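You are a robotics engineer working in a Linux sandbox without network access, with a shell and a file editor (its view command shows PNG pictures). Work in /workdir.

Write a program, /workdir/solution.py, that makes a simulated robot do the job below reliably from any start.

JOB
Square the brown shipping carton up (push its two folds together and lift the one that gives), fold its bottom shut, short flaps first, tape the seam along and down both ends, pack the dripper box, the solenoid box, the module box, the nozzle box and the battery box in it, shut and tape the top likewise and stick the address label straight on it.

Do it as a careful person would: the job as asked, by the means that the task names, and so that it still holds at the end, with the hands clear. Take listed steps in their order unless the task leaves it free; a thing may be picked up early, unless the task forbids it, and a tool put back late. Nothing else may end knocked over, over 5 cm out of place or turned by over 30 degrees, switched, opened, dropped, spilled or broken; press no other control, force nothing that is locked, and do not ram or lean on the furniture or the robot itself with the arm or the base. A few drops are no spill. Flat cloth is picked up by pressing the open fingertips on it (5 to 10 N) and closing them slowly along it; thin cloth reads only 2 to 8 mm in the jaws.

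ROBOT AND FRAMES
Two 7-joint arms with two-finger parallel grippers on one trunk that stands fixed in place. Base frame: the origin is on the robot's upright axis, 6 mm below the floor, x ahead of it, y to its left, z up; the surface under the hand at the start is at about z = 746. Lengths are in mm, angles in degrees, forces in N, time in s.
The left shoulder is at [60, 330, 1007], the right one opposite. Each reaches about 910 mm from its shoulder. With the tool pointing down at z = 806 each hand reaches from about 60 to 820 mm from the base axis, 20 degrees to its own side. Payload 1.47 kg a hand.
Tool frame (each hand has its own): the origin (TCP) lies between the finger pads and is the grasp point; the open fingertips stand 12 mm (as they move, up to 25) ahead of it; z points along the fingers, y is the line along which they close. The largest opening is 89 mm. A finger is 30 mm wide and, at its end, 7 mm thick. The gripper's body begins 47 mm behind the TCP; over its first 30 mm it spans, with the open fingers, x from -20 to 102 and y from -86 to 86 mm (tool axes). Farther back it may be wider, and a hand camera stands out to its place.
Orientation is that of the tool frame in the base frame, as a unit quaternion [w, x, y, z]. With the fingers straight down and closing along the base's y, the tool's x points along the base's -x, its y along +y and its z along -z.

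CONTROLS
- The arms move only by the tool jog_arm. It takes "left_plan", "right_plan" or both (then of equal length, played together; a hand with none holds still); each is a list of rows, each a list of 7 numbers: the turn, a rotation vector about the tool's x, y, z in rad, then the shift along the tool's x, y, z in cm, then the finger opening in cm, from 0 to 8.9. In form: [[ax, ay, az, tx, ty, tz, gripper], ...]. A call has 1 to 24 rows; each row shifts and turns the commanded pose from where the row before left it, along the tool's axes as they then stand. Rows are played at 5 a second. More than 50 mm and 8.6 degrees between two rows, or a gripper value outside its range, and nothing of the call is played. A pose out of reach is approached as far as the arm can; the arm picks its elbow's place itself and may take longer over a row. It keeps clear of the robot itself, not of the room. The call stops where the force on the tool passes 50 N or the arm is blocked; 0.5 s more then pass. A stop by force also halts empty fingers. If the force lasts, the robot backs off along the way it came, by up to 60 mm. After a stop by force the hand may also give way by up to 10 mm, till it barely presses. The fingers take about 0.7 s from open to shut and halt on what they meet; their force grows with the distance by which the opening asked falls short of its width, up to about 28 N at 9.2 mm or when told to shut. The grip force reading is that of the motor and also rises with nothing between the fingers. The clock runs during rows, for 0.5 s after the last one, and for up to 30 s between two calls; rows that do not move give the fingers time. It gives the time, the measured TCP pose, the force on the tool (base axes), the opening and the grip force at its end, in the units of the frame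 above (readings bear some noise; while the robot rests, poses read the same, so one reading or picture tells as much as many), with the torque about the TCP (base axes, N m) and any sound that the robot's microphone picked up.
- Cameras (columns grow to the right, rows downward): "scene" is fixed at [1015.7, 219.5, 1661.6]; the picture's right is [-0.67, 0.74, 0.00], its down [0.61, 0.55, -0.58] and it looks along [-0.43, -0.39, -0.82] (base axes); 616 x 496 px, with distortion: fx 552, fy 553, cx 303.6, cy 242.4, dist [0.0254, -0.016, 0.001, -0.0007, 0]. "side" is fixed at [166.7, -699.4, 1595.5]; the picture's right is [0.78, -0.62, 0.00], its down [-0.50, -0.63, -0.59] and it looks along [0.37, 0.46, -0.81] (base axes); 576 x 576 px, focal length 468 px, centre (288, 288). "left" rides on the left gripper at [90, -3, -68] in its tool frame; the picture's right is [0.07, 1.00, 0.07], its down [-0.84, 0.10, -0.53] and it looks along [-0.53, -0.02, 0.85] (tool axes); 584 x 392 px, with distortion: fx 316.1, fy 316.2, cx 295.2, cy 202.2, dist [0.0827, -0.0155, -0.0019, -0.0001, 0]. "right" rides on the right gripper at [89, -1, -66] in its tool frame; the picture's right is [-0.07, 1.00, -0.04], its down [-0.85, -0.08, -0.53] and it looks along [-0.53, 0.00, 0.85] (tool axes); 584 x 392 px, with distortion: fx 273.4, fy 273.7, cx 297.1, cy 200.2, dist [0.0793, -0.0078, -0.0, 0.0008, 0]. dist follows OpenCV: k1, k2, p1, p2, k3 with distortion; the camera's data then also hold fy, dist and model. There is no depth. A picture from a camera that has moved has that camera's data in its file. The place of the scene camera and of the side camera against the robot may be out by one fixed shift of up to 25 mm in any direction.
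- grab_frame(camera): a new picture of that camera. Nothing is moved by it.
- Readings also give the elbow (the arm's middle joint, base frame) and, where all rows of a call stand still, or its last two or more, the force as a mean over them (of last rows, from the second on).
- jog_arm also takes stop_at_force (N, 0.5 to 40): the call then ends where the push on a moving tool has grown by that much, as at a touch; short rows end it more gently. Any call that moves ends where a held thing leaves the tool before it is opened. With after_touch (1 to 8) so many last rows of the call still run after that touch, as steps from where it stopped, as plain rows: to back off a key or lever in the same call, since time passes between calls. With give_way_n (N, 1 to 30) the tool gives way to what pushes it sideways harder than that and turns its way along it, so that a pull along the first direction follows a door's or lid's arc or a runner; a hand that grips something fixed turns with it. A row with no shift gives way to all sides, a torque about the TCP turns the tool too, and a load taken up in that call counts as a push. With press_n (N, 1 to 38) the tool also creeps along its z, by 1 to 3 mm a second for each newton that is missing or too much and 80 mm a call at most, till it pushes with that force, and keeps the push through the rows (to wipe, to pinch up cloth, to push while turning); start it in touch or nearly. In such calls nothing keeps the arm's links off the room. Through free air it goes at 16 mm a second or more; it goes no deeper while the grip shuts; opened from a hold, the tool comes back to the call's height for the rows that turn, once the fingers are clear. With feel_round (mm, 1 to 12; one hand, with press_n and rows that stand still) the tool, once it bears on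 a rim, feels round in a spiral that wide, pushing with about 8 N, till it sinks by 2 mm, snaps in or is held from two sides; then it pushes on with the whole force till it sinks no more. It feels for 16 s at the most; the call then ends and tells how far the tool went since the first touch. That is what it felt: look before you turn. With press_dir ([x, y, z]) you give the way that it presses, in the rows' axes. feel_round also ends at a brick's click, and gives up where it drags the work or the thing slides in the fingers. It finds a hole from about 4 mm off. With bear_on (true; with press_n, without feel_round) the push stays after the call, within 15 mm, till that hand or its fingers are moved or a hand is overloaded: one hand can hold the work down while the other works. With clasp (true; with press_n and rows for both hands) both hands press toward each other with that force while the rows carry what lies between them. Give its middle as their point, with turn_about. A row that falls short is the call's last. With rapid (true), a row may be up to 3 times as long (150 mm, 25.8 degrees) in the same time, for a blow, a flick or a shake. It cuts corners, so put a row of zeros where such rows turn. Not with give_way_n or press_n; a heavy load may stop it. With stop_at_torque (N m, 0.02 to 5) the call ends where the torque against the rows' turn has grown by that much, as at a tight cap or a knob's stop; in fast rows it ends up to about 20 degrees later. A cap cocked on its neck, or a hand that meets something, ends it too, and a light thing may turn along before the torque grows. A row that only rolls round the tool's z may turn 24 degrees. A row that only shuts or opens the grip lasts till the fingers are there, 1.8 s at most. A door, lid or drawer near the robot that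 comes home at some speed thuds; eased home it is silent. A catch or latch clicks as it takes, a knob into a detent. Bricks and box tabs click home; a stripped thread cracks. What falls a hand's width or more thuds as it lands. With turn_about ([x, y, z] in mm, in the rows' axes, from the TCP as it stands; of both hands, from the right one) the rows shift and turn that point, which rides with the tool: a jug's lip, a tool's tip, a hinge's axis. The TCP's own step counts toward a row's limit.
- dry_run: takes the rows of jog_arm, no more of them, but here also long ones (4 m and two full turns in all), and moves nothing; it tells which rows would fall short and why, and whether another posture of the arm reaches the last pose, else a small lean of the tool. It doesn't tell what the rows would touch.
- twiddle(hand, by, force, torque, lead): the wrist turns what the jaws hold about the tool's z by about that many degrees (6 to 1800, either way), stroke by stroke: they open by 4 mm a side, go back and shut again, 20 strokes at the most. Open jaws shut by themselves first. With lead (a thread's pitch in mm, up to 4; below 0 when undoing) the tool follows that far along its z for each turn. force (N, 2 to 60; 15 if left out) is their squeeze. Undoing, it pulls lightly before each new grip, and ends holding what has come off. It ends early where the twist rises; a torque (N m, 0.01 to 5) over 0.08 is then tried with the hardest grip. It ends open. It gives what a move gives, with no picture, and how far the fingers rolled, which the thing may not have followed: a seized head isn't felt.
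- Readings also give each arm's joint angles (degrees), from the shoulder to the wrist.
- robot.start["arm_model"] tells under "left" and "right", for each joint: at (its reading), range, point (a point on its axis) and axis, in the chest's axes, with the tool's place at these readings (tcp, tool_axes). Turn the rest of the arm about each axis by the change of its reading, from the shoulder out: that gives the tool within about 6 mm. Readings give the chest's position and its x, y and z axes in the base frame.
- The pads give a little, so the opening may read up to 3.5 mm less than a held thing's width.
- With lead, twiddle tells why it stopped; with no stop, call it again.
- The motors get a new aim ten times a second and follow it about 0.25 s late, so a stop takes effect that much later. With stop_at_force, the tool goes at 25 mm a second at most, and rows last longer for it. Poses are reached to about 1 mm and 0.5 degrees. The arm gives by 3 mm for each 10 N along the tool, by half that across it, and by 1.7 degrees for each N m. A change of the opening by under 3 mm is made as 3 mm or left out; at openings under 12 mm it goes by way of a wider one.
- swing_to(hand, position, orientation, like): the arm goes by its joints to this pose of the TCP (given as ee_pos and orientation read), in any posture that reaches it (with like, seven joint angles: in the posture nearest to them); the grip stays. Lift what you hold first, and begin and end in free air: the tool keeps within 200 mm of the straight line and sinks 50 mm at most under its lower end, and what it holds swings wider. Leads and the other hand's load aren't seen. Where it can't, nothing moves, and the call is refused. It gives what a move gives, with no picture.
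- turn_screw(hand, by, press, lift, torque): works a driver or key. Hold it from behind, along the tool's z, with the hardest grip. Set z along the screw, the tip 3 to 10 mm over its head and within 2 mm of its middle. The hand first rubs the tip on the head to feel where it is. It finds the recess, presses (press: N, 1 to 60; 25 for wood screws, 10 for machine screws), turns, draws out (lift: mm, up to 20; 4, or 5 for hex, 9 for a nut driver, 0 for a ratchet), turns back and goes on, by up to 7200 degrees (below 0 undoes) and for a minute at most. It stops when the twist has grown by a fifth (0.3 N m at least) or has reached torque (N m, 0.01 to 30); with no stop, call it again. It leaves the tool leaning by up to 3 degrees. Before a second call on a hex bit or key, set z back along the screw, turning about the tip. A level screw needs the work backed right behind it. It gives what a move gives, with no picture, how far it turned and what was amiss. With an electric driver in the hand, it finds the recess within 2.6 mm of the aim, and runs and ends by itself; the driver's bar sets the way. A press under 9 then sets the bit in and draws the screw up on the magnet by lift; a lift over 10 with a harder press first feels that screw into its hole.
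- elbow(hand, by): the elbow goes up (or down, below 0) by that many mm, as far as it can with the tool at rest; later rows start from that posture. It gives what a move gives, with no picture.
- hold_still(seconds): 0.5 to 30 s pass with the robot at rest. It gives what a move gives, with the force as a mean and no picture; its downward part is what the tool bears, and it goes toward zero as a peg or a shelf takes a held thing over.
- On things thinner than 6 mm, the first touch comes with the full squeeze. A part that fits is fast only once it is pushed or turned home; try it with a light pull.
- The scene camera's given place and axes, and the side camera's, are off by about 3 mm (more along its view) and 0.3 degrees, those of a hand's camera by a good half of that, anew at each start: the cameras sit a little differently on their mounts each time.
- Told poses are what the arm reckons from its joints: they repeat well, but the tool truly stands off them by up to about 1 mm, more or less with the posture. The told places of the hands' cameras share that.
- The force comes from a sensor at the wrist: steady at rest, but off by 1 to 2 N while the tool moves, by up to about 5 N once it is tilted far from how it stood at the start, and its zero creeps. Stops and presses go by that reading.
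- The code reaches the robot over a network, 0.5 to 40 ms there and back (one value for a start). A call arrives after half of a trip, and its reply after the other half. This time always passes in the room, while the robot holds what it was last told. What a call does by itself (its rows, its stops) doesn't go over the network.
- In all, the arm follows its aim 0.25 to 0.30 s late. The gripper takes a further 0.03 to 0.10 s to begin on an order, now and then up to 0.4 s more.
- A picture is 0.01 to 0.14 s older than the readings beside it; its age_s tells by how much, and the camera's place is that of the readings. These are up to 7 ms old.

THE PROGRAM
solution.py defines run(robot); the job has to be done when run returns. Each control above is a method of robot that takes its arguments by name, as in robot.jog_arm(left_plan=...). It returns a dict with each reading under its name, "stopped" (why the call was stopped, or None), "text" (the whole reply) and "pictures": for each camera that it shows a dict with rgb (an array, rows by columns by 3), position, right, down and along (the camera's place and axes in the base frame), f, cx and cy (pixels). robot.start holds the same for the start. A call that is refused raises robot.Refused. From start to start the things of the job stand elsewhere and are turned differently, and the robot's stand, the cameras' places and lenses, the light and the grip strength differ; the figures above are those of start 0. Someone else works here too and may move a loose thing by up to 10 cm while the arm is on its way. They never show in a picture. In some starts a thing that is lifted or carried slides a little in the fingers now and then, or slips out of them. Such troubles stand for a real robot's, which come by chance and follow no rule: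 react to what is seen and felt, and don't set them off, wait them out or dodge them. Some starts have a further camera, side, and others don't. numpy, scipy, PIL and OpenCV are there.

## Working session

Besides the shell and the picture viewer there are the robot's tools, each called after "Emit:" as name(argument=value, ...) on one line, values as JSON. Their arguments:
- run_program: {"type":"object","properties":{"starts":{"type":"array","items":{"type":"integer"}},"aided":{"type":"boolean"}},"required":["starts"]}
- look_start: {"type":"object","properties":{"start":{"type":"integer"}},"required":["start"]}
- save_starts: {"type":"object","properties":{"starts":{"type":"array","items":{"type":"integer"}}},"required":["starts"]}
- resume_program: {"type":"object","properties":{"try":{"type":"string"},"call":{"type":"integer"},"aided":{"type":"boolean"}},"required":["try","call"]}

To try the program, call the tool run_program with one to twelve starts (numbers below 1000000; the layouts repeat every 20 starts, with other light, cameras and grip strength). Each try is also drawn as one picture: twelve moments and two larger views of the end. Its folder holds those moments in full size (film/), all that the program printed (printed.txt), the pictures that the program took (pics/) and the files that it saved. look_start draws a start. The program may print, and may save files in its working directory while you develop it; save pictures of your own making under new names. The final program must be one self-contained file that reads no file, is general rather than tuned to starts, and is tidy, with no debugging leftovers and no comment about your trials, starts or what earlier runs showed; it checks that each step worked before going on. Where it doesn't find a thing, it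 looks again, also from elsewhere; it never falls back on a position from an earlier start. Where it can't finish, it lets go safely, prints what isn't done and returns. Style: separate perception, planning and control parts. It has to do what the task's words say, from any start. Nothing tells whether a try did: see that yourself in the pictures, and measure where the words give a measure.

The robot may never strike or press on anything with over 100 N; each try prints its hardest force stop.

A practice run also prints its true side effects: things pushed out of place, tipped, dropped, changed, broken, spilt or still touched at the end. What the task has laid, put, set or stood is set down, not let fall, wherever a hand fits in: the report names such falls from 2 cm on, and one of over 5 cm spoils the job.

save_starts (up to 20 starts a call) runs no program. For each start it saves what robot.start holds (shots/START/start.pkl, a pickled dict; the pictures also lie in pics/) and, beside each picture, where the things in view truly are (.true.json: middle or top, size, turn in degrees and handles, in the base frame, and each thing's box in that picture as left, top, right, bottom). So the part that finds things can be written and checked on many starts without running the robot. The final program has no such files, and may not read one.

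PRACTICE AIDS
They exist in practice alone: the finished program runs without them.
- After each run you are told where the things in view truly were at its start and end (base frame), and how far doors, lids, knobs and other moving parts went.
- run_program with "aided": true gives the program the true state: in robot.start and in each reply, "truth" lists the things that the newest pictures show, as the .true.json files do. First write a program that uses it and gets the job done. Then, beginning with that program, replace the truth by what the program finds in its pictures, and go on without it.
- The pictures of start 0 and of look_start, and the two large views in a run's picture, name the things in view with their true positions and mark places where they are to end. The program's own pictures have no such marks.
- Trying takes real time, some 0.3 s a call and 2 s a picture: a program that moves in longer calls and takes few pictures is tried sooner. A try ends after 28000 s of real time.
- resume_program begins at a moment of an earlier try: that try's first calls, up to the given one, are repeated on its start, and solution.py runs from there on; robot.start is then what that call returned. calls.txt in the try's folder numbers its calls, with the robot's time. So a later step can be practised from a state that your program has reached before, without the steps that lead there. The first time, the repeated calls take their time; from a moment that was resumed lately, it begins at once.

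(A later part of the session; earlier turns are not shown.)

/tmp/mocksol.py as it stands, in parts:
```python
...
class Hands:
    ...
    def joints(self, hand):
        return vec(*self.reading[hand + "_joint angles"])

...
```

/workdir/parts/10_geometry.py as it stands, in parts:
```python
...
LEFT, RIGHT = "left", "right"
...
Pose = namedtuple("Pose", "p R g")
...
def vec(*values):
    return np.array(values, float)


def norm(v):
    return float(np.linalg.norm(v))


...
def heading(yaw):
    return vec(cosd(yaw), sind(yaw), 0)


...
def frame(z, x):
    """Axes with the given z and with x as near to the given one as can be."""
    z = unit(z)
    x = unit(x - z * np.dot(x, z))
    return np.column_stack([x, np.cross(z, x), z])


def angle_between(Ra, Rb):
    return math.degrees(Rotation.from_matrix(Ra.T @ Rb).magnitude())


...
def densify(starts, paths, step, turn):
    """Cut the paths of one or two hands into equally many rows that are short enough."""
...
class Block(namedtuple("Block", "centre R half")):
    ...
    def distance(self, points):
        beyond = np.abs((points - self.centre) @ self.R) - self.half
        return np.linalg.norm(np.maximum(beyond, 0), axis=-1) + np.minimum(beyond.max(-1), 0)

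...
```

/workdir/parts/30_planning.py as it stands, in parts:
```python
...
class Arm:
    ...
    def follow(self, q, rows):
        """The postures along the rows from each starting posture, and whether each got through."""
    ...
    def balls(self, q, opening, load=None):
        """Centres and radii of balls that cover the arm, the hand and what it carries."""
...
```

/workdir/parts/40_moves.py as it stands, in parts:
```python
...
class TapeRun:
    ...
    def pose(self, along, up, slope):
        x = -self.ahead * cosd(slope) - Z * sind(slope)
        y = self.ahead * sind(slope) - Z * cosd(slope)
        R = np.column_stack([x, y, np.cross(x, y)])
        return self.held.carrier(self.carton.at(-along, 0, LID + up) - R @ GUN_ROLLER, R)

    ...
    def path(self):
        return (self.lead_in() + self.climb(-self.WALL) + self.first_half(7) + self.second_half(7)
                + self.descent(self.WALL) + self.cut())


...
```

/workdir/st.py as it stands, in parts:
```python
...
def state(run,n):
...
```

```bash
cd /workdir && cat parts/20_perception.py parts/22_things.py parts/24_carton.py; cat parts_dev/dev.py parts_dev/main.py
```

```text
# ======================================================================================
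# PERCEPTION
# ======================================================================================

def sample_pixels(image, pixels):
    flat = pixels.astype(np.float32).reshape(-1, 2)
    values = cv2.remap(image, np.pad(flat, ((0, -len(flat) % 1024), (0, 0))).reshape(-1, 1024, 2), None, cv2.INTER_LINEAR)
    return values.reshape((-1,) + image.shape[2:])[:len(flat)].reshape(pixels.shape[:-1] + image.shape[2:])


class View:
    """One picture together with the camera that took it."""

    def __init__(self, picture):
        self.rgb = np.asarray(picture["rgb"])
        self.position = vec(*picture["position"])
        self.axes = np.array([picture["right"], picture["down"], picture["along"]], float)
        self.K = np.array([[picture["f"], 0, picture["cx"]],
                           [0, picture.get("fy", picture["f"]), picture["cy"]], [0, 0, 1.]])
        self.distortion = vec(*picture.get("dist", np.zeros(5)))
        red, green, blue = np.log(cv2.GaussianBlur(self.rgb.astype(np.float32), (0, 0), 0.7) + 8).transpose(2, 0, 1)
        self.tones = np.dstack([(red + green + blue) / 3, red - green, green - blue])
        self.free = np.pad(np.ones((self.rgb.shape[0] - 4, self.rgb.shape[1] - 4), np.float32), 2)
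        self.masks = None

    def depth(self, points):
        return (points - self.position) @ self.axes[2]

    def project(self, points):
        local = (np.asarray(points, float) - self.position) @ self.axes.T
        depth = np.maximum(local[..., 2], 1e-3)
        x, y = local[..., 0] / depth, local[..., 1] / depth
        r2 = np.minimum(x * x + y * y, 2.5)
        k1, k2, p1, p2, k3 = self.distortion
        gain = 1 + r2 * (k1 + r2 * (k2 + r2 * k3))
        x, y = np.clip(x, -9, 9), np.clip(y, -9, 9)
        return np.stack([self.K[0, 0] * (x * gain + 2 * p1 * x * y + p2 * (r2 + 2 * x * x)) + self.K[0, 2],
                         self.K[1, 1] * (y * gain + p1 * (r2 + 2 * y * y) + 2 * p2 * x * y) + self.K[1, 2]], -1)

    def rays(self, pixels):
        flat = cv2.undistortPoints(np.asarray(pixels, float).reshape(-1, 1, 2), self.K, self.distortion).reshape(-1, 2)
        return np.column_stack([flat, np.ones(len(flat))]) @ self.axes

    def on_level(self, pixels, z):
        rays = self.rays(pixels)
        return self.position + rays * ((z - self.position[2]) / rays[:, 2:])

    def sample(self, points, image):
        """An image of the picture's size at an array of points."""
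        return sample_pixels(image, self.project(points))

    def sees(self, points):
        return self.sample(points, self.free) > 0.99

    def cover(self, blocks):
        """Mark what some blocks hide."""
        for block in blocks:
            points = block._replace(half=block.half + 2).points(25)
            points = points[self.depth(points) > 25]
            if len(points) > 2:
                cv2.fillConvexPoly(self.free, cv2.convexHull(self.project(points).astype(np.int32)), 0)


def level_grid(origin, yaw, along, across):
    """Points on the level of the origin, by their distances along a heading and to its left."""
    return origin + np.asarray(along)[:, None, None] * heading(yaw) + np.asarray(across)[None, :, None] * heading(yaw + 90)


Edge = namedtuple("Edge", "yaw distance")


def bench_edge(views, level, yaws, distances):
    """The line, by its outward heading and its distance from the robot, past which warm wood gives way to grey."""
    found = []
    for yaw in yaws:
        grid = level_grid(Z * level, yaw, distances, np.arange(-1000, 1000, 16))
        total = np.zeros(len(distances) - 3)
        for view in views:
            warmth, seen = view.sample(grid, view.tones)[..., 1:].sum(-1), view.sees(grid)
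            beyond = np.maximum.accumulate(np.where(seen, warmth, -1)[::-1])[::-1]
            total += (np.clip(warmth[:-3] - beyond[3:], 0, 0.15) * (seen[:-3] & seen[3:] & (beyond[3:] < 0.3))).sum(1)
        total = ndimage.uniform_filter1d(total, 3)
        found.append((total.max(), Edge(yaw, distances[total.argmax():][:4].mean())))
    strength, edge = max(found)
    if strength < 0.8:
        raise Failed("an edge of the bench is not to be seen")
    return edge


def find_bench(views, level):
    """The bench, from its left end and its front edge."""
    end = bench_edge(views, level, np.arange(56, 125.), np.arange(250, 1000, 4.))
    front = bench_edge(views, level, end.yaw + np.arange(85, 96.), np.arange(-560, -120, 4.))
    return spanning((-front.distance, 730 - front.distance), (end.distance - 1400, end.distance), (level - 100, level),
                    R=rot(Z, front.yaw - 180))


COLOURS = {"dripper": (-0.45, 0.42), "solenoid": (0.68, 0.12), "module": (-0.45, 0.02), "nozzle": (-0.28, -0.40),
           "battery": (0.14, 0.9), "tape": (0.42, 0.66), "grey": (0.0, 0.0)}


def wood_tone(view):
    warm = view.tones[(view.free > 0) & (view.tones[..., 1:].sum(-1) > 0.2)]
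    return np.median(warm, 0) if len(warm) > 500 else vec(4.7, 0.16, 0.26)


def colour_masks(view):
    """For each of the known colours, and for wood or board, the pixels that are nearest to it."""
    if view.masks is None:
        wood = wood_tone(view)
        cast = np.clip(wood[1:] - (0.15, 0.24), -0.12, 0.12) / 2
        palette = {**{name: cast + colour for name, colour in COLOURS.items()}, "wood": wood[1:]}
        nearest = np.argmin([np.square(view.tones[..., 1:] - colour.astype(np.float32)).sum(-1) for colour in palette.values()], 0)
        view.masks = {name: nearest == i for i, name in enumerate(palette)}
        view.masks["white"] = view.masks["grey"] & (view.tones[..., 0] > wood[0] + 0.15)
        view.masks["dark"] = view.masks["grey"] & (view.tones[..., 0] < wood[0] - 0.15)
    return view.masks


def blobs(view, mask, z, least_area):
    """The middles of a mask's patches on a level, with their areas there."""
    mask = cv2.morphologyEx((mask * view.free).astype(np.uint8), cv2.MORPH_OPEN, np.ones((3, 3)))
    _, _, stats, middles = cv2.connectedComponentsWithStats(mask)
    if len(middles) < 2:
        return []
    points = view.on_level(middles[1:], z)
    areas = stats[1:, cv2.CC_STAT_AREA] * (view.depth(points) / view.K[0, 0]) ** 2
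    return [(area, point) for area, point in zip(areas, points)
            if area > least_area and 0 < view.depth(point) < 900 and point[0] > 150]


def seeds(views, masks, z, least_area, apart, most):
    """A few separate places where the masks have large patches."""
    found = []
    for _, point in sorted((blob for pair in zip(views, masks) for blob in blobs(*pair, z, least_area)), key=lambda b: -b[0]):
        if all(norm(point - other) > apart for other in found):
            found.append(point)
    return found[:most]


class Outlines:
    """Tells how much weight of some pictures lies within the outlines of convex shapes."""

    def __init__(self, views, weights):
        self.views = views
        self.sums = [np.pad(np.cumsum(weight * view.free, 1, dtype=np.float32), ((1, 1), (0, 0)))
                     for view, weight in zip(views, weights)]

    def weight(self, points, about):
        """The weight within the outline of some points, per square mm at the distance of `about`."""
        total = 0.0
        for view, sums in zip(self.views, self.sums):
            if view.depth(about) > 60:
                hull = cv2.convexHull(view.project(points).astype(np.float32))[:, 0]
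                sides = np.roll(hull, -1, 0) - hull
                pixels = hull + sides * np.linspace(1 / 64, 63 / 64, 32)[:, None, None] + (-0.5, 1)
                running = ndimage.map_coordinates(sums, pixels.T[::-1], order=1, mode="nearest").mean(1)
                total += running @ sides[:, 1] * (view.depth(about) / view.K[0, 0]) ** 2
        return total


def climb(score, starts, steps, keep=2):
    """The best score near the most promising starts, and the parameters that give it."""
    results = []
    for start in sorted(starts, key=score)[-keep:]:
        simplex = np.vstack([np.zeros(len(steps)), np.eye(len(steps))])
        result = optimize.minimize(lambda x: -score(start + x * steps), simplex[0], method="Nelder-Mead",
                                   options={"initial_simplex": simplex, "xatol": 0.02, "fatol": np.inf, "maxfev": 250})
        results.append((-result.fun, start + result.x * steps))
    return max(results, key=score_of)


def share(views, name, points):
    """The largest part of some points that one of the views shows in a colour."""
    return max(np.mean(view.sees(points) * view.sample(points, colour_masks(view)[name].astype(np.float32))) for view in views)


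def find_box(views, name, level, elsewhere=()):
    """A box that lies on any of its faces, outside some blocks; None if it is not to be seen."""
    found = []
    for seed in seeds(views, [colour_masks(view)[name] for view in views], level + 25, 500, 50, 5):
        if any(block.distance(seed) < 0 for block in elsewhere):
            continue
        seeing = [view for view in views if view.sees(seed[None])[0]] or views
        outlines = Outlines(seeing, [1.15 * masks[name] - 0.85 * masks["wood"] + 0.3 * masks["white"] - 0.15
                                     for masks in map(colour_masks, seeing)])
        for order, odds in (((0, 1, 2), 1.0), ((0, 2, 1), 0.93), ((1, 2, 0), 0.93)):
            def box(x):
                half = BOX_SIZES[name][list(order)] * np.clip(x[3], 0.88, 1.12) / 2
                return placed(x, level + half[2], x[2], half)
            score, best = climb(lambda x: outlines.weight(box(x).corners(), seed),
                                [vec(*seed[:2], yaw, 1) for yaw in range(0, 180, 15)], vec(6, 6, 8, 0.05))
            if share(seeing, name, box(best).points(8)) > 0.3:
                found.append((odds * score / len(seeing), box(best)))
    return max(found, key=score_of, default=(0, None))[1]


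def circle(radius):
    return radius * np.array([heading(angle) for angle in range(0, 361, 15)])


def red_parts(gun):
    """The face of the hub, and the handle."""
    parts = (GUN_ROLL + circle(37) - 27 * Z, spanning((-150, -23), (6.5, 26.5), (-14, 14)).corners())
    return [gun.centre + part @ gun.R.T for part in parts]


def find_gun(views, level):
    def gun_of(x):
        R = rot(Z, x[2]) @ rot(X, 180)
        return Block(at_height(x, level + GUN_HALF[2]) - R @ GUN_ROLL, R, GUN_HALF)

    outlines = Outlines(views, [2.0 * colour_masks(view)["solenoid"] - 1 for view in views])
    found = []
    for seed in seeds(views, [colour_masks(view)["solenoid"] for view in views], level + 56, 1500, 50, 4):
        score, best = climb(lambda x: sum(outlines.weight(part, seed) for part in red_parts(gun_of(x))),
                            [vec(*seed[:2], yaw) for yaw in range(0, 360, 6)], vec(5, 5, 3))
        gun = gun_of(best)
        hub, handle = (part.mean(0) + (part - part.mean(0)) * 0.7 for part in red_parts(gun))
        if min(share(views, "solenoid", hub), share(views, "solenoid", handle)) >= 0.5:
            found.append((score, gun))
    return max(found, key=score_of, default=(0, None))[1]


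def over_bench(view, bench):
    """The pixels that look onto the bench, or onto something that stands on it."""
    mask = np.zeros(view.free.shape, np.uint8)
    points = Block(bench.at(0, 0, bench.half[2]), bench.R, (bench.half - 12) * (1, 1, 0)).points(20)
    cv2.fillConvexPoly(mask, cv2.convexHull(view.project(points[view.depth(points) > 100]).astype(np.int32)), 1)
    return mask > 0


def white_outlines(views):
    masks = [colour_masks(view)["white"].astype(np.uint8) for view in views]
    return Outlines(views, [2.0 * cv2.morphologyEx(mask, cv2.MORPH_CLOSE, np.ones((5, 5))) - 1 for mask in masks])


def label_lies_at(view, place):
    """Whether the label lies near a place and in line with it."""
    white, start = white_outlines([view]), vec(*place.centre[:2], place.yaw)
    score, best = climb(lambda x: white.weight(placed(x, place.centre[2], x[2], LABEL_HALF).corners(), place.centre),
                        [start], vec(6, 6, 5))
    return score > 2000 and (np.abs(best - start) < (20, 20, 7)).all()


def find_label(views, bench):
    """The white label on its dark feeder."""
    z = bench.at(0, 0, bench.half[2])[2] + 2 * FEEDER_HALF[2] + 0.4
    masks, zones = [colour_masks(view) for view in views], [over_bench(view, bench) for view in views]
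    white = white_outlines(views)
    dark = Outlines(views, [(2.0 * mask["dark"] - 1) * zone for mask, zone in zip(masks, zones)])
    found = []
    for seed in seeds(views, [mask["dark"] & zone for mask, zone in zip(masks, zones)], z, 1500, 80, 4):
        def score(x):
            label = placed(x, z, x[2], LABEL_HALF)
            feeder, hidden = feeder_under(label), Block(label.at(12, 0, 0), label.R, LABEL_HALF - 12 * X)
            return (white.weight(label.corners(), seed)
                    + 0.3 * (dark.weight(feeder.corners(), seed) - dark.weight(hidden.corners(), seed)))

        middles = [point for point in seeds(views, [mask["white"] for mask in masks], z, 2000, 25, 30) if norm(point - seed) < 110]
        if middles:
            value, best = climb(score, [vec(*point[:2], yaw) for point in middles for yaw in range(0, 360, 20)], vec(6, 6, 6), 3)
            label = placed(best, z, best[2], LABEL_HALF)
            rim = Block(label.at(72, 0, 0), label.R, vec(5, 45, 0))
            if share(views, "white", label.points(6)) > 0.35 and share(views, "dark", rim.points(5)) > 0.4:
                found.append((value, label))
    return max(found, key=score_of, default=(0, None))[1]


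def find_leaflet(views, bench):
    """The leaflet's stand, as a block behind the sheet that leans on it."""
    level, half = bench.at(0, 0, bench.half[2])[2], vec(60, 210, 148)
    zones = [over_bench(view, bench) for view in views]
    masks = [colour_masks(view)["grey"] & ~colour_masks(view)["dark"] & zone for view, zone in zip(views, zones)]
    outlines = Outlines(views, [(2.0 * mask - 1) * zone for mask, zone in zip(masks, zones)])

    def sheet(x, thickness):
        return spanning((0, thickness), (-half[1], half[1]), (0, 2 * half[2]), at_height(x, level), rot(Z, x[2]) @ rot(Y, 27))

    found = []
    for seed in seeds(views, masks, level, 15000, 120, 3):
        starts = [vec(*point[:2], yaw) for yaw in range(-40, 41, 10)
                  for point in level_grid(seed, yaw, (-170, -110, -50), (-120, -60, 0, 60, 120)).reshape(-1, 3)]
        found.append(climb(lambda x: outlines.weight(sheet(x, 0).points(150), bench.centre), starts, vec(25, 25, 5)))
    score, best = max(found, key=score_of, default=(0, None))
    return sheet(best, 2 * half[0]) if score > 0 else None


def pieces(*corners, length=45):
    """A line through some points, cut into short segments."""
    segments = []
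    for a, b in zip(corners, corners[1:]):
        points = np.linspace(a, b, 1 + max(1, round(norm(np.subtract(b, a)) / length)))
< truncated lines 294-332 >
... + cv2.dilate(view.sample(grid, np.clip(thin - 0.15, 0, 0.4) * board), np.ones((3, 3))) * seen
        count = count + seen
    darkness, middle = (darkness / count).astype(np.float32), (len(grid) - 1) / 2
    for angle in range(0, 180, 2):
        turn = cv2.getRotationMatrix2D((middle, middle), angle, 1)
        line = cv2.blur(cv2.warpAffine(darkness, turn, darkness.shape, flags=cv2.WARP_INVERSE_MAP), (1, int(80 / pitch)))
        gap = int(FLAP / pitch)
        pair = np.sqrt(np.abs(np.roll(line, gap, 0) * np.roll(line, -gap, 0))) - line
        _, score, _, spot = cv2.minMaxLoc(pair)
        column, row = turn @ (*spot, 1)
        found.append((score, vec(*(grid[0, 0] + pitch * vec(row, column, 0)), angle + 90)))
    return [place for score, place in sorted(found, key=lambda pair: -pair[0])[:3] if score > 0.06]


def find_flat_carton(views, level):
    """The flat carton. Its slots lie nearer to the fold of the short wall, which tells left from right."""
    left, right, wide = 1 - 2 * SIDE, 2 * END - 5, FLAT_HALF[1]
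    outline = pieces((0, wide, 0), (right, wide, -2), (right, -wide, -2), (0, -wide, 0),
                     (left, -wide, -6), (left, wide, -6), (0, wide, 0))
    slots = [segment for x in (-2, 2) for side in (-1, 1) for segment in pieces((x, side * 47, 0), (x, side * 131, 0))]
    places = [place + (0, 0, 0, turn) for place in slot_candidates(views, level + 13) for turn in (0, 180)]
    for blur in (2.0, 0.7):
        edges = [Edges(view, blur) for view in views]
        rated = [climb(lambda x: sum(edge.contrast(moved(outline + slots, np.insert(x, 2, level + 13))).sum() for edge in edges),
                       [np.delete(place, 2)], vec(3, 3, 1)) for place in places]
        places = [np.insert(x, 2, level + 13) for _, x in sorted(rated, key=lambda pair: -pair[0])]
    if not places:
        return None
    *slot, yaw = places[0]
    return placed(slot + heading(yaw) * (left + right) / 2, level + FLAT_HALF[2], wrap(yaw), FLAT_HALF)



def rectangle(x, y, z):
    return pieces((x, y, z), (-x, y, z), (-x, -y, z), (x, -y, z), (x, y, z))


def carton_edges(state, skew):
    """The edges that the erect carton shows from above, in its own frame. The lying tube is seen from its left."""
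    if state == "tube":
        segments = (rectangle(END - 2, STANDING, SIDE)
                    + pieces((-END, 133, SIDE), (-END, 133, -SIDE), (-END, -133, -SIDE), (-END, -133, SIDE)))
    elif state == "open":
        segments = 2 * rectangle(END, SIDE, STANDING - 3) + rectangle(END - 4, SIDE - 4, STANDING - 3)
    else:
        segments = rectangle(END, SIDE, LID - 3)
        for y in (-1.3, 1.3) if state == "shut" else (-TAPE, TAPE):
            segments += pieces((-100, y, LID), (100, y, LID))
    segments = np.array(segments, float)
    segments[..., 0] += sind(skew) * segments[..., 2 if state == "tube" else 1]
    return segments


def fit_carton(view, state, guess):
    """The erect carton, near a guess or up to a hand's length off it, and by what angle its walls are askew."""
    coarse, fine, z = Edges(view, 2.2), Edges(view, 0.8), guess.centre[2]

    def segments(x):
        return moved(carton_edges(state, x[3]), (x[0], x[1], z, x[2]))[0]

    found = []
    for reach, turn in ((24, 8), (126, 32)):
        shifts = np.arange(-reach, reach + 1, 6)
        places = np.array(list(itertools.product(shifts, shifts, [0], [0]))) + (*guess.centre, guess.yaw)
        starts = []
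        for angle in range(-turn, turn + 1, 4):
            score = coarse.contrast(moved(carton_edges(state, 0), places + (0, 0, 0, angle))).sum(1)
            starts.append(vec(*places[score.argmax(), :2], guess.yaw + angle, 0))
        if state == "tube":
            starts += [start + (*heading(start[2])[:2] * -SIDE * sind(skew), 0, skew) for start in starts for skew in (-8, 8, 16, 24)]
        for edges in (coarse, fine):
            starts = [climb(lambda x: edges.contrast(segments(x)).sum(), starts, vec(3, 3, 1.5, 2), 3)[1]]
        x, y, yaw, skew = best = starts[0]
        seen = view.sees(segments(best)).all(1)
        quality = fine.contrast(segments(best))[seen].mean() if seen.mean() > 0.55 else 0
        found.append((quality, (carton_at((x, y), z, yaw), skew)))
        if quality > 0.72:
            break
    quality, result = max(found, key=score_of)
    fit_carton.q = [q for q, _ in found]
    return result if quality > 0.6 else None


def shows_tape(view, line, across):
    """Whether all of a line is more orange than the board to both sides of it."""
    rows = [np.linspace(*line, 12) + across * side * 2 * TAPE for side in (-1, 0, 1)]
    before, tape, behind = (view.sample(row, cv2.blur(view.tones[..., 1:].sum(-1), (3, 3))) for row in rows)
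    return np.mean(tape > np.minimum(before, behind) + 0.1) > 0.6


def fit_held_gun(view, gun):
    """The gun as it really sits in the fingers, from the rims of its roll; None if it is not there."""
    rims = np.array([segment for radius in (38.5, 54) for segment in pieces(*(GUN_ROLL + circle(radius) - 25 * Z))])

    def gun_of(x):
        R = gun.R @ rot(Y, x[2])
        return Block(gun.at(*(GUN_GRIP + (x[0], x[1], 0))) - R @ GUN_GRIP, R, GUN_HALF)

    def contrast(x):
        return edges.contrast(gun_of(x).centre + rims @ gun_of(x).R.T)

    seen = view.sees(gun.centre + rims @ gun.R.T).all(1)
    starts = [vec(x, 0, pitch) for x in range(-24, 25, 2) for pitch in range(-12, 7, 2)]
    for blur in (3.0, 1.2):
        edges = Edges(view, blur)
        quality, *starts = climb(lambda x: contrast(x)[seen].mean(), starts, vec(1.5, 1, 1))
    return gun_of(starts[0]) if quality > 0.55 else None

import pickle, glob, time, os, sys, traceback
np.set_printoptions(precision=1, suppress=True, linewidth=200)
_Hands = Hands; MOCK = 'mock' in sys.argv[0]
def _short(n): return n.replace('brown shipping carton ', '').replace('brown shipping ', '')
def _enc(o):
    if isinstance(o, tuple) and hasattr(o, '_fields'): return ('__nt', type(o).__name__, [_enc(x) for x in o])
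    if isinstance(o, dict): return {k: _enc(v) for k, v in o.items()}
    if isinstance(o, list): return [_enc(v) for v in o]
    if isinstance(o, tuple): return tuple(_enc(v) for v in o)
    if type(o).__name__ in globals() and hasattr(o, '__dict__') and not isinstance(o, type): return ('__ob', type(o).__name__, _enc(o.__dict__))
    return o
def _dec(o):
    if isinstance(o, tuple) and len(o) == 3 and isinstance(o[0], str) and o[0] == '__nt': return globals()[o[1]](*[_dec(x) for x in o[2]])
    if isinstance(o, tuple) and len(o) == 3 and isinstance(o[0], str) and o[0] == '__ob':
        x = object.__new__(globals()[o[1]]); x.__dict__.update(_dec(o[2])); return x
    if isinstance(o, dict): return {k: _dec(v) for k, v in o.items()}
    if isinstance(o, list): return [_dec(v) for v in o]
    if isinstance(o, tuple): return tuple(_dec(v) for v in o)
    return o
def _who():
    f = sys._getframe(2); last = ''
    while f and type(f.f_locals.get('self', f.f_locals.get('s'))).__name__ not in ('Job', 'Lookout'): last = f.f_code.co_name; f = f.f_back
    return f'{f.f_code.co_name}.{last}' if f else last
class Hands(_Hands):
    verbose = False
    def __init__(s, robot):
        s.T = {}; s.n = 0; s.S = {}; s.seen = []; s.t0 = time.time(); s.robot = robot; s.reading = robot.start; s.job = None; s.jobstate = None
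        s.trace = open('trace.txt', 'w'); s.stf = open('st2.pkl', 'wb')
        if robot.start.get('clock', 1) == 0 and 'arm_model' in robot.start:
            _Hands.__init__(s, robot); s.start0 = {k: robot.start[k] for k in ('arm_model', 'chest position')}
        else:
            name, n = RESUME; rec = None
            while rec is None:
                f = open(f'/workdir/runs/{name}/st2.pkl', 'rb'); parent = pickle.load(f)
                try:
                    while True:
                        x = pickle.load(f)
                        if x[0] == n: rec = x[1]
                except EOFError: pass
                if rec is None: name = parent[0]
            s.n = n; s.aim, s.T, s.S, s.start0, ob, lo, s.reading, s.jobstate = _dec(rec)
            s.planner = MotionPlanner(s.start0); s.planner.obstacles = ob; s.planner.loads = lo
        pickle.dump(RESUME, s.stf)
        s.note(robot.start)
    def save(s):
        js = None if s.job is None else [{k: v for k, v in o.__dict__.items() if k not in ('hands', 'planner', 'obstacles', 'scene', 'lookout')} for o in (s.job, s.job.scene)]
        pickle.dump((s.n, _enc((s.aim, s.T, s.S, s.start0, s.planner.obstacles, s.planner.loads, {k: v for k, v in s.reading.items() if k not in ('pictures', 'truth', 'text', 'arm_model')}, js))), s.stf); s.stf.flush()
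    def note(s, r):
        for t in r.get('truth', []): s.T[_short(t['name'])] = t
        s.seen = [_short(t['name']) for t in r.get('truth', [])]
    def call(s, control, **a):
        s.save()
        try: r = _Hands.call(s, control, **a)
        except s.robot.Refused as e:
            s.n += 1; print(f'#{s.n} REFUSED', control, str(e)[:200]); raise
        s.n += 1; s.note(r)
        if control == 'grab_frame':
            tag = [f.name for f in traceback.extract_stack() if f.filename.endswith('solution.py')]
            if not MOCK: pickle.dump((r['pictures'][a['camera']], _enc({h: s.pose(h) for h in OTHER}), r.get('truth'), np.packbits(s.view(r['pictures'][a['camera']]).free > .5), tag), open(f"p{s.n:04d}_{a['camera']}.pkl", 'wb'))
            print(f'#{s.n} pic', a['camera'], file=s.trace, flush=True)
        elif 'left_ee_pos' in r:
            extra = {k: v for k, v in r.items() if not (k.startswith(('left_', 'right_', 'chest', 'stopped in')) or 'joints allow' in k or 'so far' in k or k in ('text', 'clock', 'truth', 'pictures', 'arm_model')) and v is not None}
            if 'as much as was asked' in str(extra.get('stopped')): extra['stopped'] = 'touch'
            hs = [h for h in OTHER if h + '_plan' in a or a.get('hand') == h]
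            print(f"#{s.n} t{r['clock']:.0f} {control[:5]} {_who()}", s.state(hs), extra or '', file=s.trace, flush=True)
            if extra and extra not in ({'stopped': 'touch'}, {'heard': 'rip'}) and control != 'hold_still' and not all('mean' in k for k in extra): print(f'#{s.n}', str(extra)[:250])
            if control == 'swing_to':
                e = np.abs(s.joints(a['hand']) - a['like']).max()
                if e > 4: print(f'#{s.n} swing posture off by {e:.0f}')
        return r
    def state(s, hs):
        return ' '.join(f"| {h[0]} {s.pose(h).p} F{s.force(h)} w{s.width(h)}" for h in hs)
    def say(s, tag, *hs): print(f'#{s.n} {tag}', s.state(hs))
    def ct(s, tag='', only=''):
        c = s.T.get('carton', {})
        print(f'#{s.n} {tag}  carton', c.get('centre'), c.get('yaw'), c.get('tilt'), ' '.join(f"{''.join(w[0] for w in n.split())}={s.T[n]['now']:.0f}" for n in sorted(s.seen) if 'now' in s.T[n] and (abs(s.T[n]['now']) > 1.5) and n not in ('back wall',)))
    def cframe(s):
        s.look('scene'); s.look('side')
        l, r, f = [vec(*s.T[n]['centre']) for n in ('left wall', 'right wall', 'carton')]
        c = (l + r) / 2; u = unit(r - l); n = unit(c - f - u * ((c - f) @ u)); s.ct()
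        return c, u, n
def run(robot):
    b = Hands(robot)
    try: main(b)
    except Exception: print('EXC', ' > '.join(f'{f.name}:{f.lineno}' for f in traceback.extract_tb(sys.exc_info()[2])[2:]), repr(sys.exc_info()[1])[:300])
    b.save(); print(f'#{b.n} end, real {time.time() - b.t0:.0f}s cpu {time.process_time():.0f}s')
def handgap(b):
    (c,r),(d,s)=b.bulk(LEFT),b.bulk(RIGHT)
    return round((np.linalg.norm(c[0][:,None]-d[0],axis=-1)-r[:,None]-s).min())
def why(P,hand,path,touched=(),other=None,top=2):
    arm=P.arms[hand]; st=arm.postures(path[0],np.zeros(7)); rows=P.rows(path)
    if not len(st): print('why: first pose unreachable',path[0].p); return
    sc,tr=P.rate(hand,st,rows,other,touched)
    for i in np.argsort(-sc)[:top]:
        q=tr[i]; c,r=arm.balls(q,rows[-1].g,P.loads[hand]); o={}
        for n,bl in P.obstacles.items():
            k=10 if n in touched else None; g=bl.distance(c[:,:k])-r[:k]
            if g.min()<15: o[n]=(round(g.min()),)+tuple(int(x) for x in np.unravel_index(g.argmin(),g.shape))
        if other is not None:
            g=np.linalg.norm(c[:,:,None,None]-other[0],axis=-1)-r[:,None,None]-other[1]
            if OTHER[hand] in touched: g[:,10:,:,10:]=999
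            o['other']=(round(g.min()),)+tuple(int(x) for x in np.unravel_index(g.argmin(),g.shape))
        sl=np.minimum(q-arm.limits[:,0],arm.limits[:,1]-q); err=np.linalg.norm(arm.forward(q)[0]-[x.p for x in rows],axis=1)
        print('why',hand,round(sc[i]),q[0].round(),'self',round(arm.self_clearance(c,r).min()),o,'slack',round(sl.min()),'J',sl.min(0).argmin()+1,'jump',round(np.abs(np.diff(q,axis=0)).max(initial=0)),'bend',round(q[:,3].min()),'lost',int((err>3).argmax()),'/',len(rows))
_ap=_Hands.approach
def _approach(s,hand,paths,touched=(),beside=None):
    try: return _ap(s,hand,paths,touched,beside)
    except NoWay as e:
        print(f'#{s.n} NOWAY',hand,sys._getframe(1).f_code.co_name,sys._getframe(2).f_code.co_name,len(paths),'now',s.joints(hand).round(),s.planner.clearance(hand,s.joints(hand),s.width(hand),s.bulk(OTHER[hand])).round())
        if paths: why(s.planner,hand,paths[0],touched,beside or s.bulk(OTHER[hand]),1)
        raise
Hands.approach=_approach
_ab=_Hands.approach_both
def _approach_both(s,paths,touched=()):
    try: return _ab(s,paths,touched)
    except NoWay:
        for h in paths: why(s.planner,h,paths[h],touched,None,1)
        raise
Hands.approach_both=_approach_both
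def start_job(b):
    j = Job(b); j.done = []
    if b.jobstate: j.__dict__.update(b.jobstate[0]); j.scene.__dict__.update(b.jobstate[1])
    b.job = j; return j
def main(b):
    j = start_job(b)
    for name, step in j.steps():
        if name in j.done: continue
        step(); j.done.append(name); print(f"== #{b.n} cpu{time.process_time():.0f} {name}" if MOCK else f"#{b.n} {name.replace(' the', '')[:10]};", end='\n' if MOCK else ' ')
        if UNTIL and UNTIL in name: break
_chosen = chosen
def chosen(rated, wanted, enough=14):
    t = time.process_time(); m, c = first_good(rated, enough); bl = [x for x in ([c] if isinstance(c, Block) else c or []) if isinstance(x, Block)]
    if m < enough or bl or 'hold' in wanted: print('  chose', wanted[:14], round(m), bl and (bl[-1].centre[:2].round().tolist(), round(bl[-1].yaw)), f'{time.process_time() - t:.0f}s')
    return _chosen([(m, c)], wanted)
_fc = fit_carton
def fit_carton(view, state, guess):
    r = _fc(view, state, guess); d = r and ((r[0].centre - guess.centre) @ guess.R)[:2]
    if not r or min(fit_carton.q) < .75 or norm(d) > 4 or abs(r[1]) > 2: print('  fit', state, np.round(fit_carton.q, 2).tolist(), d, r and np.array([r[0].yaw - guess.yaw, r[1]]))
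    return r
_fg = fit_held_gun
def fit_held_gun(view, gun):
    r = _fg(view, gun); print('  held', r and (r.at(*GUN_ROLLER) - gun.at(*GUN_ROLLER)) @ gun.R); return r
```

```bash
cd /workdir && sed -n 1,50p parts/24_carton.py && tail -14 runs/045_start42/trace.txt | cut -c1-330 && sed -n 22,31p runs/045_start43/trace.txt | cut -c1-420; cat ed.py
```

```text
def pieces(*corners, length=45):
    """A line through some points, cut into short segments."""
    segments = []
    for a, b in zip(corners, corners[1:]):
        points = np.linspace(a, b, 1 + max(1, round(norm(np.subtract(b, a)) / length)))
        segments += zip(points, points[1:])
    return segments


class Edges:
    """Tells how well straight segments lie on edges of a picture."""

    def __init__(self, view, blur):
        self.view = view
        tones = cv2.GaussianBlur(view.tones * np.float32((1, 2.5, 2)), (0, 0), blur) * math.hypot(blur, 1)
        self.slopes = [slope * view.free[..., None] for slope in np.gradient(tones, axis=(1, 0))]

    def contrast(self, segments):
        """From 0 to 1 for each segment, given by its two ends."""
        ends = self.view.project(segments)
        start, span = ends[..., 0, :], ends[..., 1, :] - ends[..., 0, :]
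        pixels = start[..., None, :] + span[..., None, :] * np.linspace(0.06, 0.94, 8)[:, None]
        dx, dy = (sample_pixels(slope, pixels).mean(-2) for slope in self.slopes)
        step = np.linalg.norm(dx * span[..., 1:] - dy * span[..., :1], axis=-1) / (np.linalg.norm(span, axis=-1) + 3)
        return step / (step + 0.025)


def moved(segments, places):
    """Segments of a thing's own frame, for each of its places (x, y, z, yaw)."""
    places = np.atleast_2d(places)
    turns = Rotation.from_rotvec(np.radians(places[:, 3:]) * Z).as_matrix()
    return np.einsum("nij,skj->nski", turns, np.asarray(segments, float)) + places[:, None, None, :3]


def slot_candidates(views, z):
    """Places and headings of two dark slots in line, as between the flaps of the flat carton."""
    pitch, found = 2.0, []
    grid = level_grid(vec(500, -150, z), 0, *[np.arange(-520, 520, pitch)] * 2)
    darkness, count = 0, 1e-3
    for view in views:
        thin = cv2.morphologyEx(view.tones[..., 0], cv2.MORPH_BLACKHAT, np.ones((11, 11)))
        board = cv2.blur(colour_masks(view)["wood"].astype(np.float32), (21, 21)) > 0.7
        seen = view.sees(grid)
        darkness = darkness + cv2.dilate(view.sample(grid, np.clip(thin - 0.15, 0, 0.4) * board), np.ones((3, 3))) * seen
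        count = count + seen
    darkness, middle = (darkness / count).astype(np.float32), (len(grid) - 1) / 2
    for angle in range(0, 180, 2):
        turn = cv2.getRotationMatrix2D((middle, middle), angle, 1)
        line = cv2.blur(cv2.warpAffine(darkness, turn, darkness.shape, flags=cv2.WARP_INVERSE_MAP), (1, int(80 / pitch)))
        gap = int(FLAP / pitch)
#95 t195 jog_a lay_tape.bear | l [478.8 -74.5 937.9] F[-1.   5.1 19.8] w57.1 
#96 t197 jog_a lay_tape.move | r [ 518.  -311.  1078.1] F[-0.1 -0.2 -3.8] w22.1 
#97 t198 jog_a lay_tape.bear | r [ 518.4 -307.6 1078.1] F[-0.1 -0.6 -4.1] w22.1 
#98 t198 jog_a lay_tape.bear | r [ 517.3 -305.2 1078.4] F[-0.1 -0.3 -4. ] w22.1 
#99 t199 jog_a lay_tape.bear | r [ 516.8 -302.1 1079. ] F[ 0.  -1.1 -3.7] w22.1 
#100 t200 jog_a lay_tape.bear | r [ 516.2 -300.3 1079. ] F[ 0.5 -2.6 -3.7] w22.1 
#101 t201 jog_a lay_tape.bear | r [ 515.9 -298.7 1079.1] F[ 0.3 -3.3 -3.9] w22.1 
#102 t201 jog_a lay_tape.bear | r [ 515.6 -297.3 1078.7] F[ 1.1 -4.3 -4.2] w22.1 {'heard': 'rip'}
#103 t202 jog_a lay_tape.bear | r [ 515.5 -296.6 1078.7] F[ 1.  -5.1 -3.8] w22.1 
#104 t203 jog_a lay_tape.bear | r [ 515.4 -296.1 1078.8] F[ 0.7 -5.2 -4. ] w22.1 
#105 t204 jog_a lay_tape.bear | r [ 515.8 -295.1 1078.5] F[ 0.5 -5.5 -3.8] w22.1 
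#106 t207 jog_a lay_tape.move | r [ 508.6 -264.3 1129.1] F[ 0.3 -0.6  2.3] w22.1 {'heard': 'rip, rip'}
#107 t210 jog_a lay_tape.move | r [ 490.2 -170.6 1129.1] F[ 0.2 -0.3  0.3] w22.1 {'heard': 'rip, rip'}
#108 t212 jog_a lay_tape.move | l [494.1 -73.9 960.3] F[0.4 0.6 0.5] w0.0 {'stopped': 'stopped in row 4 (left hand): the held thing left the tool; the commanded pose is now the measured one'}
#22 t40 jog_a press_along.bear | l [516.6 -18.1 774. ] F[-1.1  1.1  3.5] w0.0 
#23 t40 jog_a press_along.bear | l [516.8 -18.3 773.8] F[-2.3  2.5  7.1] w0.0 
#24 t41 jog_a press_along.bear | r [ 555.6 -232.8  777.5] F[-0.1 -0.1  0.1] w0.0 
#25 t42 jog_a press_along.bear | r [ 555.5 -232.8  776.9] F[-2.4 -0.3  5.4] w0.0 
#26 t43 jog_a press_along.bear | r [ 555.7 -232.8  776.7] F[-3.1 -0.5  7.2] w0.0 
#27 t46 jog_a press_along.move | l [515.4 -18.3 773.6] F[0.  1.5 5.5] w0.0 | r [ 481.1 -233.8  776.8] F[ 1.9 -1.5  7.8] w0.0 
#28 t47 jog_a drag.play | l [514.1 -17.9 866. ] F[ 0.1 -0.1  0. ] w0.0 | r [ 476.9 -233.4  866.4] F[ 0.1 -0.1  0. ] w0.0 
#29 t51 jog_a drag.park | l [ 446.4  283.8 1014.2] F[ 0.1 -0.1 -0.2] w0.0 {'stopped': 'stopped in row 10 (left hand): the arm was blocked; the commanded pose is now the measured one', 'the left forearm leant on something, up to 30 N': ''}
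#30 t51 jog_a clear_hands.withdraw | l [ 446.2  284.  1015.1] F[ 0.  -0.2 -0.2] w0.0 
#31 t54 jog_a clear_hands.withdraw | r [ 477.1 -232.9 1009.6] F[0. 0. 0.] w0.0 
def sub(p,*pairs):
    import glob
    p=p if '/' in p else glob.glob('/workdir/parts/'+p+'*')[0]; s=open(p).read()
    for a,b in pairs:
        if isinstance(a,tuple):
            i=s.index(a[0]); j=s.index(a[1],i) if a[1] else len(s); s=s[:i]+b+s[j:]
        else:
            assert a in s,a; s=s.replace(a,b)
    open(p,'w').write(s)
```

```bash
cd /workdir && cat st.py; grep -n "^29\b\|^ *29" runs/045_start43/calls.txt | cut -c1-300; ls runs/045_start43 | head -30
```

```text
from plan_view import *
from plan_view import _dec
def state(run,n):
    f=open(f'runs/{run}/st2.pkl','rb'); pickle.load(f); rec=None
    try:
        while True:
            x=pickle.load(f)
            if x[0]==n: rec=x[1]
    except EOFError: pass
    aim,T,S,s0,ob,lo,rd,js=_dec(rec); P=MotionPlanner(s0); P.obstacles=ob; P.loads=lo; c=Scene(P); c.__dict__.update(js[1])
    h=object.__new__(Hands); h.reading=rd; h.planner=P; h.aim=aim; h.T=T; return h,c
if __name__=='__main__':
    h,c=state(sys.argv[1],int(sys.argv[2]))
    for hd in OTHER:
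        C,r,_=h.bulk(hd); C=C[0]; D,s,_=h.bulk(OTHER[hd]); g=np.linalg.norm(C[:,None]-D[0],axis=-1)-r[:,None]-s
        print(hd,h.joints(hd),'elbow',C[2],'wrist',C[6],'self',round(h.planner.arms[hd].self_clearance(C,r)),'other',round(g.min()),{n:(round((b.distance(C)-r).min()),int((b.distance(C)-r).argmin())) for n,b in c.obstacles.items() if (b.distance(C)-r).min()<100})
29:29 50.7 s jog_arm
calls.txt
film
film.png
p0001_left.pkl
p0002_right.pkl
p0004_right.pkl
p0006_right.pkl
p0008_left.pkl
p0015_right.pkl
p0033_right.pkl
p0047_left.pkl
p0062_right.pkl
p0103_right.pkl
p0105_right.pkl
p0108_right.pkl
p0117_right.pkl
pics
printed.txt
solution.py
st2.pkl
trace.txt
```

```bash
cd /workdir && cat > /tmp/a.py <<'E'
import sys; sys.path.insert(0,'/workdir')
from st import *
h,c=state('045_start43',28); h2,_=state('045_start43',29)
print(h.joints(LEFT),h.aim[LEFT].p, h2.joints(LEFT))
here=h.aim[LEFT]
turns = sorted((frame(X * lean - Z, heading(yaw)) for lean in (0, 0.5) for yaw in range(0, 360, 45)), key=lambda R: angle_between(R, here.R))
P=h.planner; arm=P.arms[LEFT]
for R in turns[:3]:
  for y in (450,300):
    goal=Pose(vec(410,y,arm.shoulder[2]+90),R,0)
    rows=densify({0:here},{0:[goal]},45,8)[0]
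    tr,ok=arm.follow(h.joints(LEFT)[None],rows)
    C,r=arm.balls(tr[0],0)
    g=P.obstacles['wall'].distance(C)-r
    print(y,ok,len(rows),g.min(1).round(),g.argmin(1))
    print('  ',[x.p.round().tolist() for x in rows[6:11]])
    print('  ',tr[0][6:11].round().tolist())
print(P.obstacles['wall'])
E
python3 /tmp/a.py; cat runs/045_start43/printed.txt | head -30
```

```text
[ -24.7   41.1   64.3  110.6  -24.1   42.4 -143. ] [514.9 -17.9 866.3] [-114.2   34.5  128.   128.5  -20.2   70.8 -130. ]
450 [ True] 12 [158. 145. 130. 114.  93.  70.  50.  34.  23.  16.  12.  10.] [1 1 2 2 2 2 2 2 2 2 2 2]
   [[454.0, 255.0, 1001.0], [445.0, 294.0, 1020.0], [436.0, 333.0, 1039.0], [427.0, 372.0, 1058.0], [419.0, 411.0, 1078.0]]
   [[-102.0, 34.0, 120.0, 126.0, -22.0, 71.0, -155.0], [-107.0, 38.0, 123.0, 125.0, -24.0, 77.0, -156.0], [-111.0, 40.0, 126.0, 123.0, -27.0, 83.0, -158.0], [-115.0, 42.0, 128.0, 120.0, -29.0, 88.0, -160.0], [-118.0, 44.0, 129.0, 117.0, -31.0, 93.0, -163.0]]
300 [ True] 10 [161. 151. 144. 131. 111.  87.  67.  51.  39.  30.] [1 1 1 2 2 2 2 2 2 2]
   [[441.0, 205.0, 1028.0], [431.0, 236.0, 1051.0], [420.0, 268.0, 1074.0], [410.0, 300.0, 1097.0]]
   [[-97.0, 32.0, 124.0, 123.0, -21.0, 75.0, -146.0], [-101.0, 36.0, 129.0, 122.0, -24.0, 81.0, -146.0], [-105.0, 39.0, 132.0, 120.0, -26.0, 88.0, -146.0], [-108.0, 41.0, 135.0, 117.0, -27.0, 94.0, -147.0]]
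450 [ True] 12 [157. 145. 128. 103.  70.  41.  18.   0. -11. -18. -22. -23.] [1 1 2 2 2 2 2 2 2 2 2 2]
   [[454.0, 255.0, 1001.0], [445.0, 294.0, 1020.0], [436.0, 333.0, 1039.0], [427.0, 372.0, 1058.0], [419.0, 411.0, 1078.0]]
   [[-114.0, 43.0, 131.0, 140.0, -33.0, 57.0, -149.0], [-120.0, 48.0, 134.0, 140.0, -36.0, 61.0, -150.0], [-125.0, 53.0, 136.0, 140.0, -38.0, 65.0, -153.0], [-129.0, 57.0, 138.0, 140.0, -40.0, 68.0, -155.0], [-133.0, 61.0, 139.0, 138.0, -42.0, 71.0, -159.0]]
300 [ True] 10 [161. 151. 142. 117.  82.  52.  27.   8.  -7. -18.] [1 1 2 2 2 2 2 2 2 2]
   [[441.0, 205.0, 1028.0], [431.0, 236.0, 1051.0], [420.0, 268.0, 1074.0], [410.0, 300.0, 1097.0]]
   [[-110.0, 42.0, 138.0, 139.0, -35.0, 59.0, -137.0], [-115.0, 47.0, 143.0, 140.0, -38.0, 64.0, -137.0], [-119.0, 53.0, 146.0, 140.0, -40.0, 68.0, -138.0], [-123.0, 57.0, 150.0, 140.0, -42.0, 72.0, -140.0]]
450 [False] 12 [156. 141. 123. 103.  81.  59.  32.  32.  32.  32.  32.  32.] [1 1 2 2 2 2 2 2 2 2 2 2]
   [[454.0, 255.0, 1001.0], [445.0, 294.0, 1020.0], [436.0, 333.0, 1039.0], [427.0, 372.0, 1058.0], [419.0, 411.0, 1078.0]]
   [[-94.0, 40.0, 115.0, 123.0, -27.0, 77.0, -175.0], [-94.0, 40.0, 115.0, 123.0, -27.0, 77.0, -175.0], [-94.0, 40.0, 115.0, 123.0, -27.0, 77.0, -175.0], [-94.0, 40.0, 115.0, 123.0, -27.0, 77.0, -175.0], [-94.0, 40.0, 115.0, 123.0, -27.0, 77.0, -175.0]]
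300 [False] 10 [159. 146. 135. 119.  99.  76.  56.  34.  34.  34.] [1 1 1 2 2 2 2 2 2 2]
   [[441.0, 205.0, 1028.0], [431.0, 236.0, 1051.0], [420.0, 268.0, 1074.0], [410.0, 300.0, 1097.0]]
   [[-89.0, 36.0, 120.0, 121.0, -25.0, 79.0, -174.0], [-92.0, 42.0, 124.0, 120.0, -29.0, 86.0, -175.0], [-92.0, 42.0, 124.0, 120.0, -29.0, 86.0, -175.0], [-92.0, 42.0, 124.0, 120.0, -29.0, 86.0, -175.0]]
Block(centre=array([-311.7, 1767.7, 1500. ]), R=array([[-0.2, -1. ,  0. ],
       [ 1. , -0.2,  0. ],
       [ 0. ,  0. ,  1. ]]), half=array([1205., 3000., 1500.]))
#8 NOWAY right feel_level survey 8 now [  7. -27.  -5. 125.  22.  75. -94.] 136.0
why: first pose unreachable [725.8 -14.2 884.5]
#8 NOWAY right feel_level survey 8 now [  7. -27.  -5. 125.  22.  75. -94.] 136.0
why: first pose unreachable [729.3 -33.9 884.5]
#8 NOWAY right feel_level survey 8 now [  7. -27.  -5. 125.  22.  75. -94.] 136.0
why: first pose unreachable [732.8 -53.6 884.5]
#12 survey ben;   chose room to square 23 ([496.0, -125.0], -82) 1s
#29 {'stopped': 'stopped in row 10 (left hand): the arm was blocked; the commanded pose is now the measured one', 'the left forearm leant on something, up to 30 N': ''}
trying again: stopped in row 10 (left hand): the arm was blocked; the commanded pose is now the measured one
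  fit tube [0.83] [-12.7 -16.9] [-6.6 -4.8]
#47 square car;   chose place to work  22 ([480.0, -165.0], -80) 0s
  fit open [0.76] [ 2.8 11.2] [ 0.2 -0.1]
#62 stand cart;   fit shut [0.75] [-3.8 -6.2] [-0.3 -0.2]
#103 fold botto;   held [-1.4 -2.7 -3.2]
#130 {'heard': 'rip, rip, rip'}
#131 {'heard': 'rip, rip'}
#132 {'stopped': 'stopped in row 3 (left hand): the held thing left the tool; the commanded pose is now the measured one'}
EXC tape:2036 > lay_tape:2026 > move:1551 Slipped('stopped in row 3 (left hand): the held thing left the tool; the commanded pose is now the measured one')
#132 end, real 251s cpu 17s
```

```bash
cd /workdir && cat > /tmp/a.py <<'E'
import sys; sys.path.insert(0,'/workdir')
from st import *
h,c=state('045_start43',28); h2,_=state('045_start43',29)
here=h.aim[LEFT]
turns = sorted((frame(X * lean - Z, heading(yaw)) for lean in (0, 0.5) for yaw in range(0, 360, 45)), key=lambda R: angle_between(R, here.R))
P=h.planner; arm=P.arms[LEFT]
for i,R in enumerate(turns[:6]):
    goal=Pose(vec(410,450,arm.shoulder[2]+90),R,0)
    rows=densify({0:here},{0:[goal]},45,8)[0]
    tr,ok=arm.follow(h.joints(LEFT)[None],rows)
    C,r=arm.balls(tr[0],0)
    g=P.obstacles['wall'].distance(C)-r
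    k=np.argmin([norm(x.p-h2.pose(LEFT).p) for x in rows])
    print(i,len(rows),k,round(angle_between(rows[k].R,h2.pose(LEFT).R)),tr[0][k].round(),g.min(1).round())
E
python3 /tmp/a.py
```

```text
0 12 7 29 [-107.   38.  123.  125.  -24.   77. -156.] [158. 145. 130. 114.  93.  70.  50.  34.  23.  16.  12.  10.]
1 12 7 34 [-120.   48.  134.  140.  -36.   61. -150.] [157. 145. 128. 103.  70.  41.  18.   0. -11. -18. -22. -23.]
2 12 7 59 [ -94.   40.  115.  123.  -27.   77. -175.] [156. 141. 123. 103.  81.  59.  32.  32.  32.  32.  32.  32.]
3 12 7 63 [-111.   51.  131.  138.  -42.   68. -175.] [158. 144. 127. 103.  71.  39.  12. -14. -14. -14. -14. -14.]
4 12 7 2 [-114.   35.  128.  127.  -21.   74. -129.] [159. 148. 138. 125. 102.  78.  59.  46.  39.  35.  35.  38.]
5 12 7 18 [-128.   46.  137.  143.  -30.   54. -124.] [157. 144. 127. 102.  70.  44.  25.  14.   8.   7.   9.  14.]
```

```bash
cd /workdir && ls runs/045_start43/film runs/045_start43/pics shots/3/pics shots/23/pics; cat m p
```

```text
runs/045_start43/film:
00_0s.png
01_22s.png
02_33s.png
03_51s.png
04_74s.png
05_99s.png
06_120s.png
07_135s.png
08_163s.png
09_191s.png
10_213s.png
11_244s.png

runs/045_start43/pics:
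000_left.json
000_left.png
000_right.json
000_right.png
000_scene.json
000_scene.png
000_side.json
000_side.png
001_left.json
001_left.png
002_right.json
002_right.png
004_right.json
004_right.png
007_right.json
007_right.png
009_left.json
009_left.png
019_right.json
019_right.png
041_right.json
041_right.png
061_left.json
061_left.png
080_right.json
080_right.png
128_right.json
128_right.png
130_right.json
130_right.png
133_right.json
133_right.png
144_right.json
144_right.png

shots/23/pics:
000_left.json
000_left.png
000_left.true.json
000_right.json
000_right.png
000_right.true.json
000_scene.json
000_scene.png
000_scene.true.json
000_side.json
000_side.png
000_side.true.json

shots/3/pics:
000_left.json
000_left.png
000_left.true.json
000_right.json
000_right.png
000_right.true.json
000_scene.json
000_scene.png
000_scene.true.json
000_side.json
000_side.png
000_side.true.json
#!/bin/bash
# m [cols] [scale] [glob] : montage of newest run's pics (non-start)
R=${RUN:-$(ls -d runs/* | sort -V | tail -1)}
python3 mont.py v/a.png ${1:-3} ${2:-1} $(ls $R/pics/*.png | grep -v '/000_' | grep -E "${3:-.}" | tail -${4:-99})
#!/bin/bash
R=${RUN:-$(ls -d runs/* | sort -V | tail -1)}
cut -c1-${1:-200} $R/printed.txt
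```

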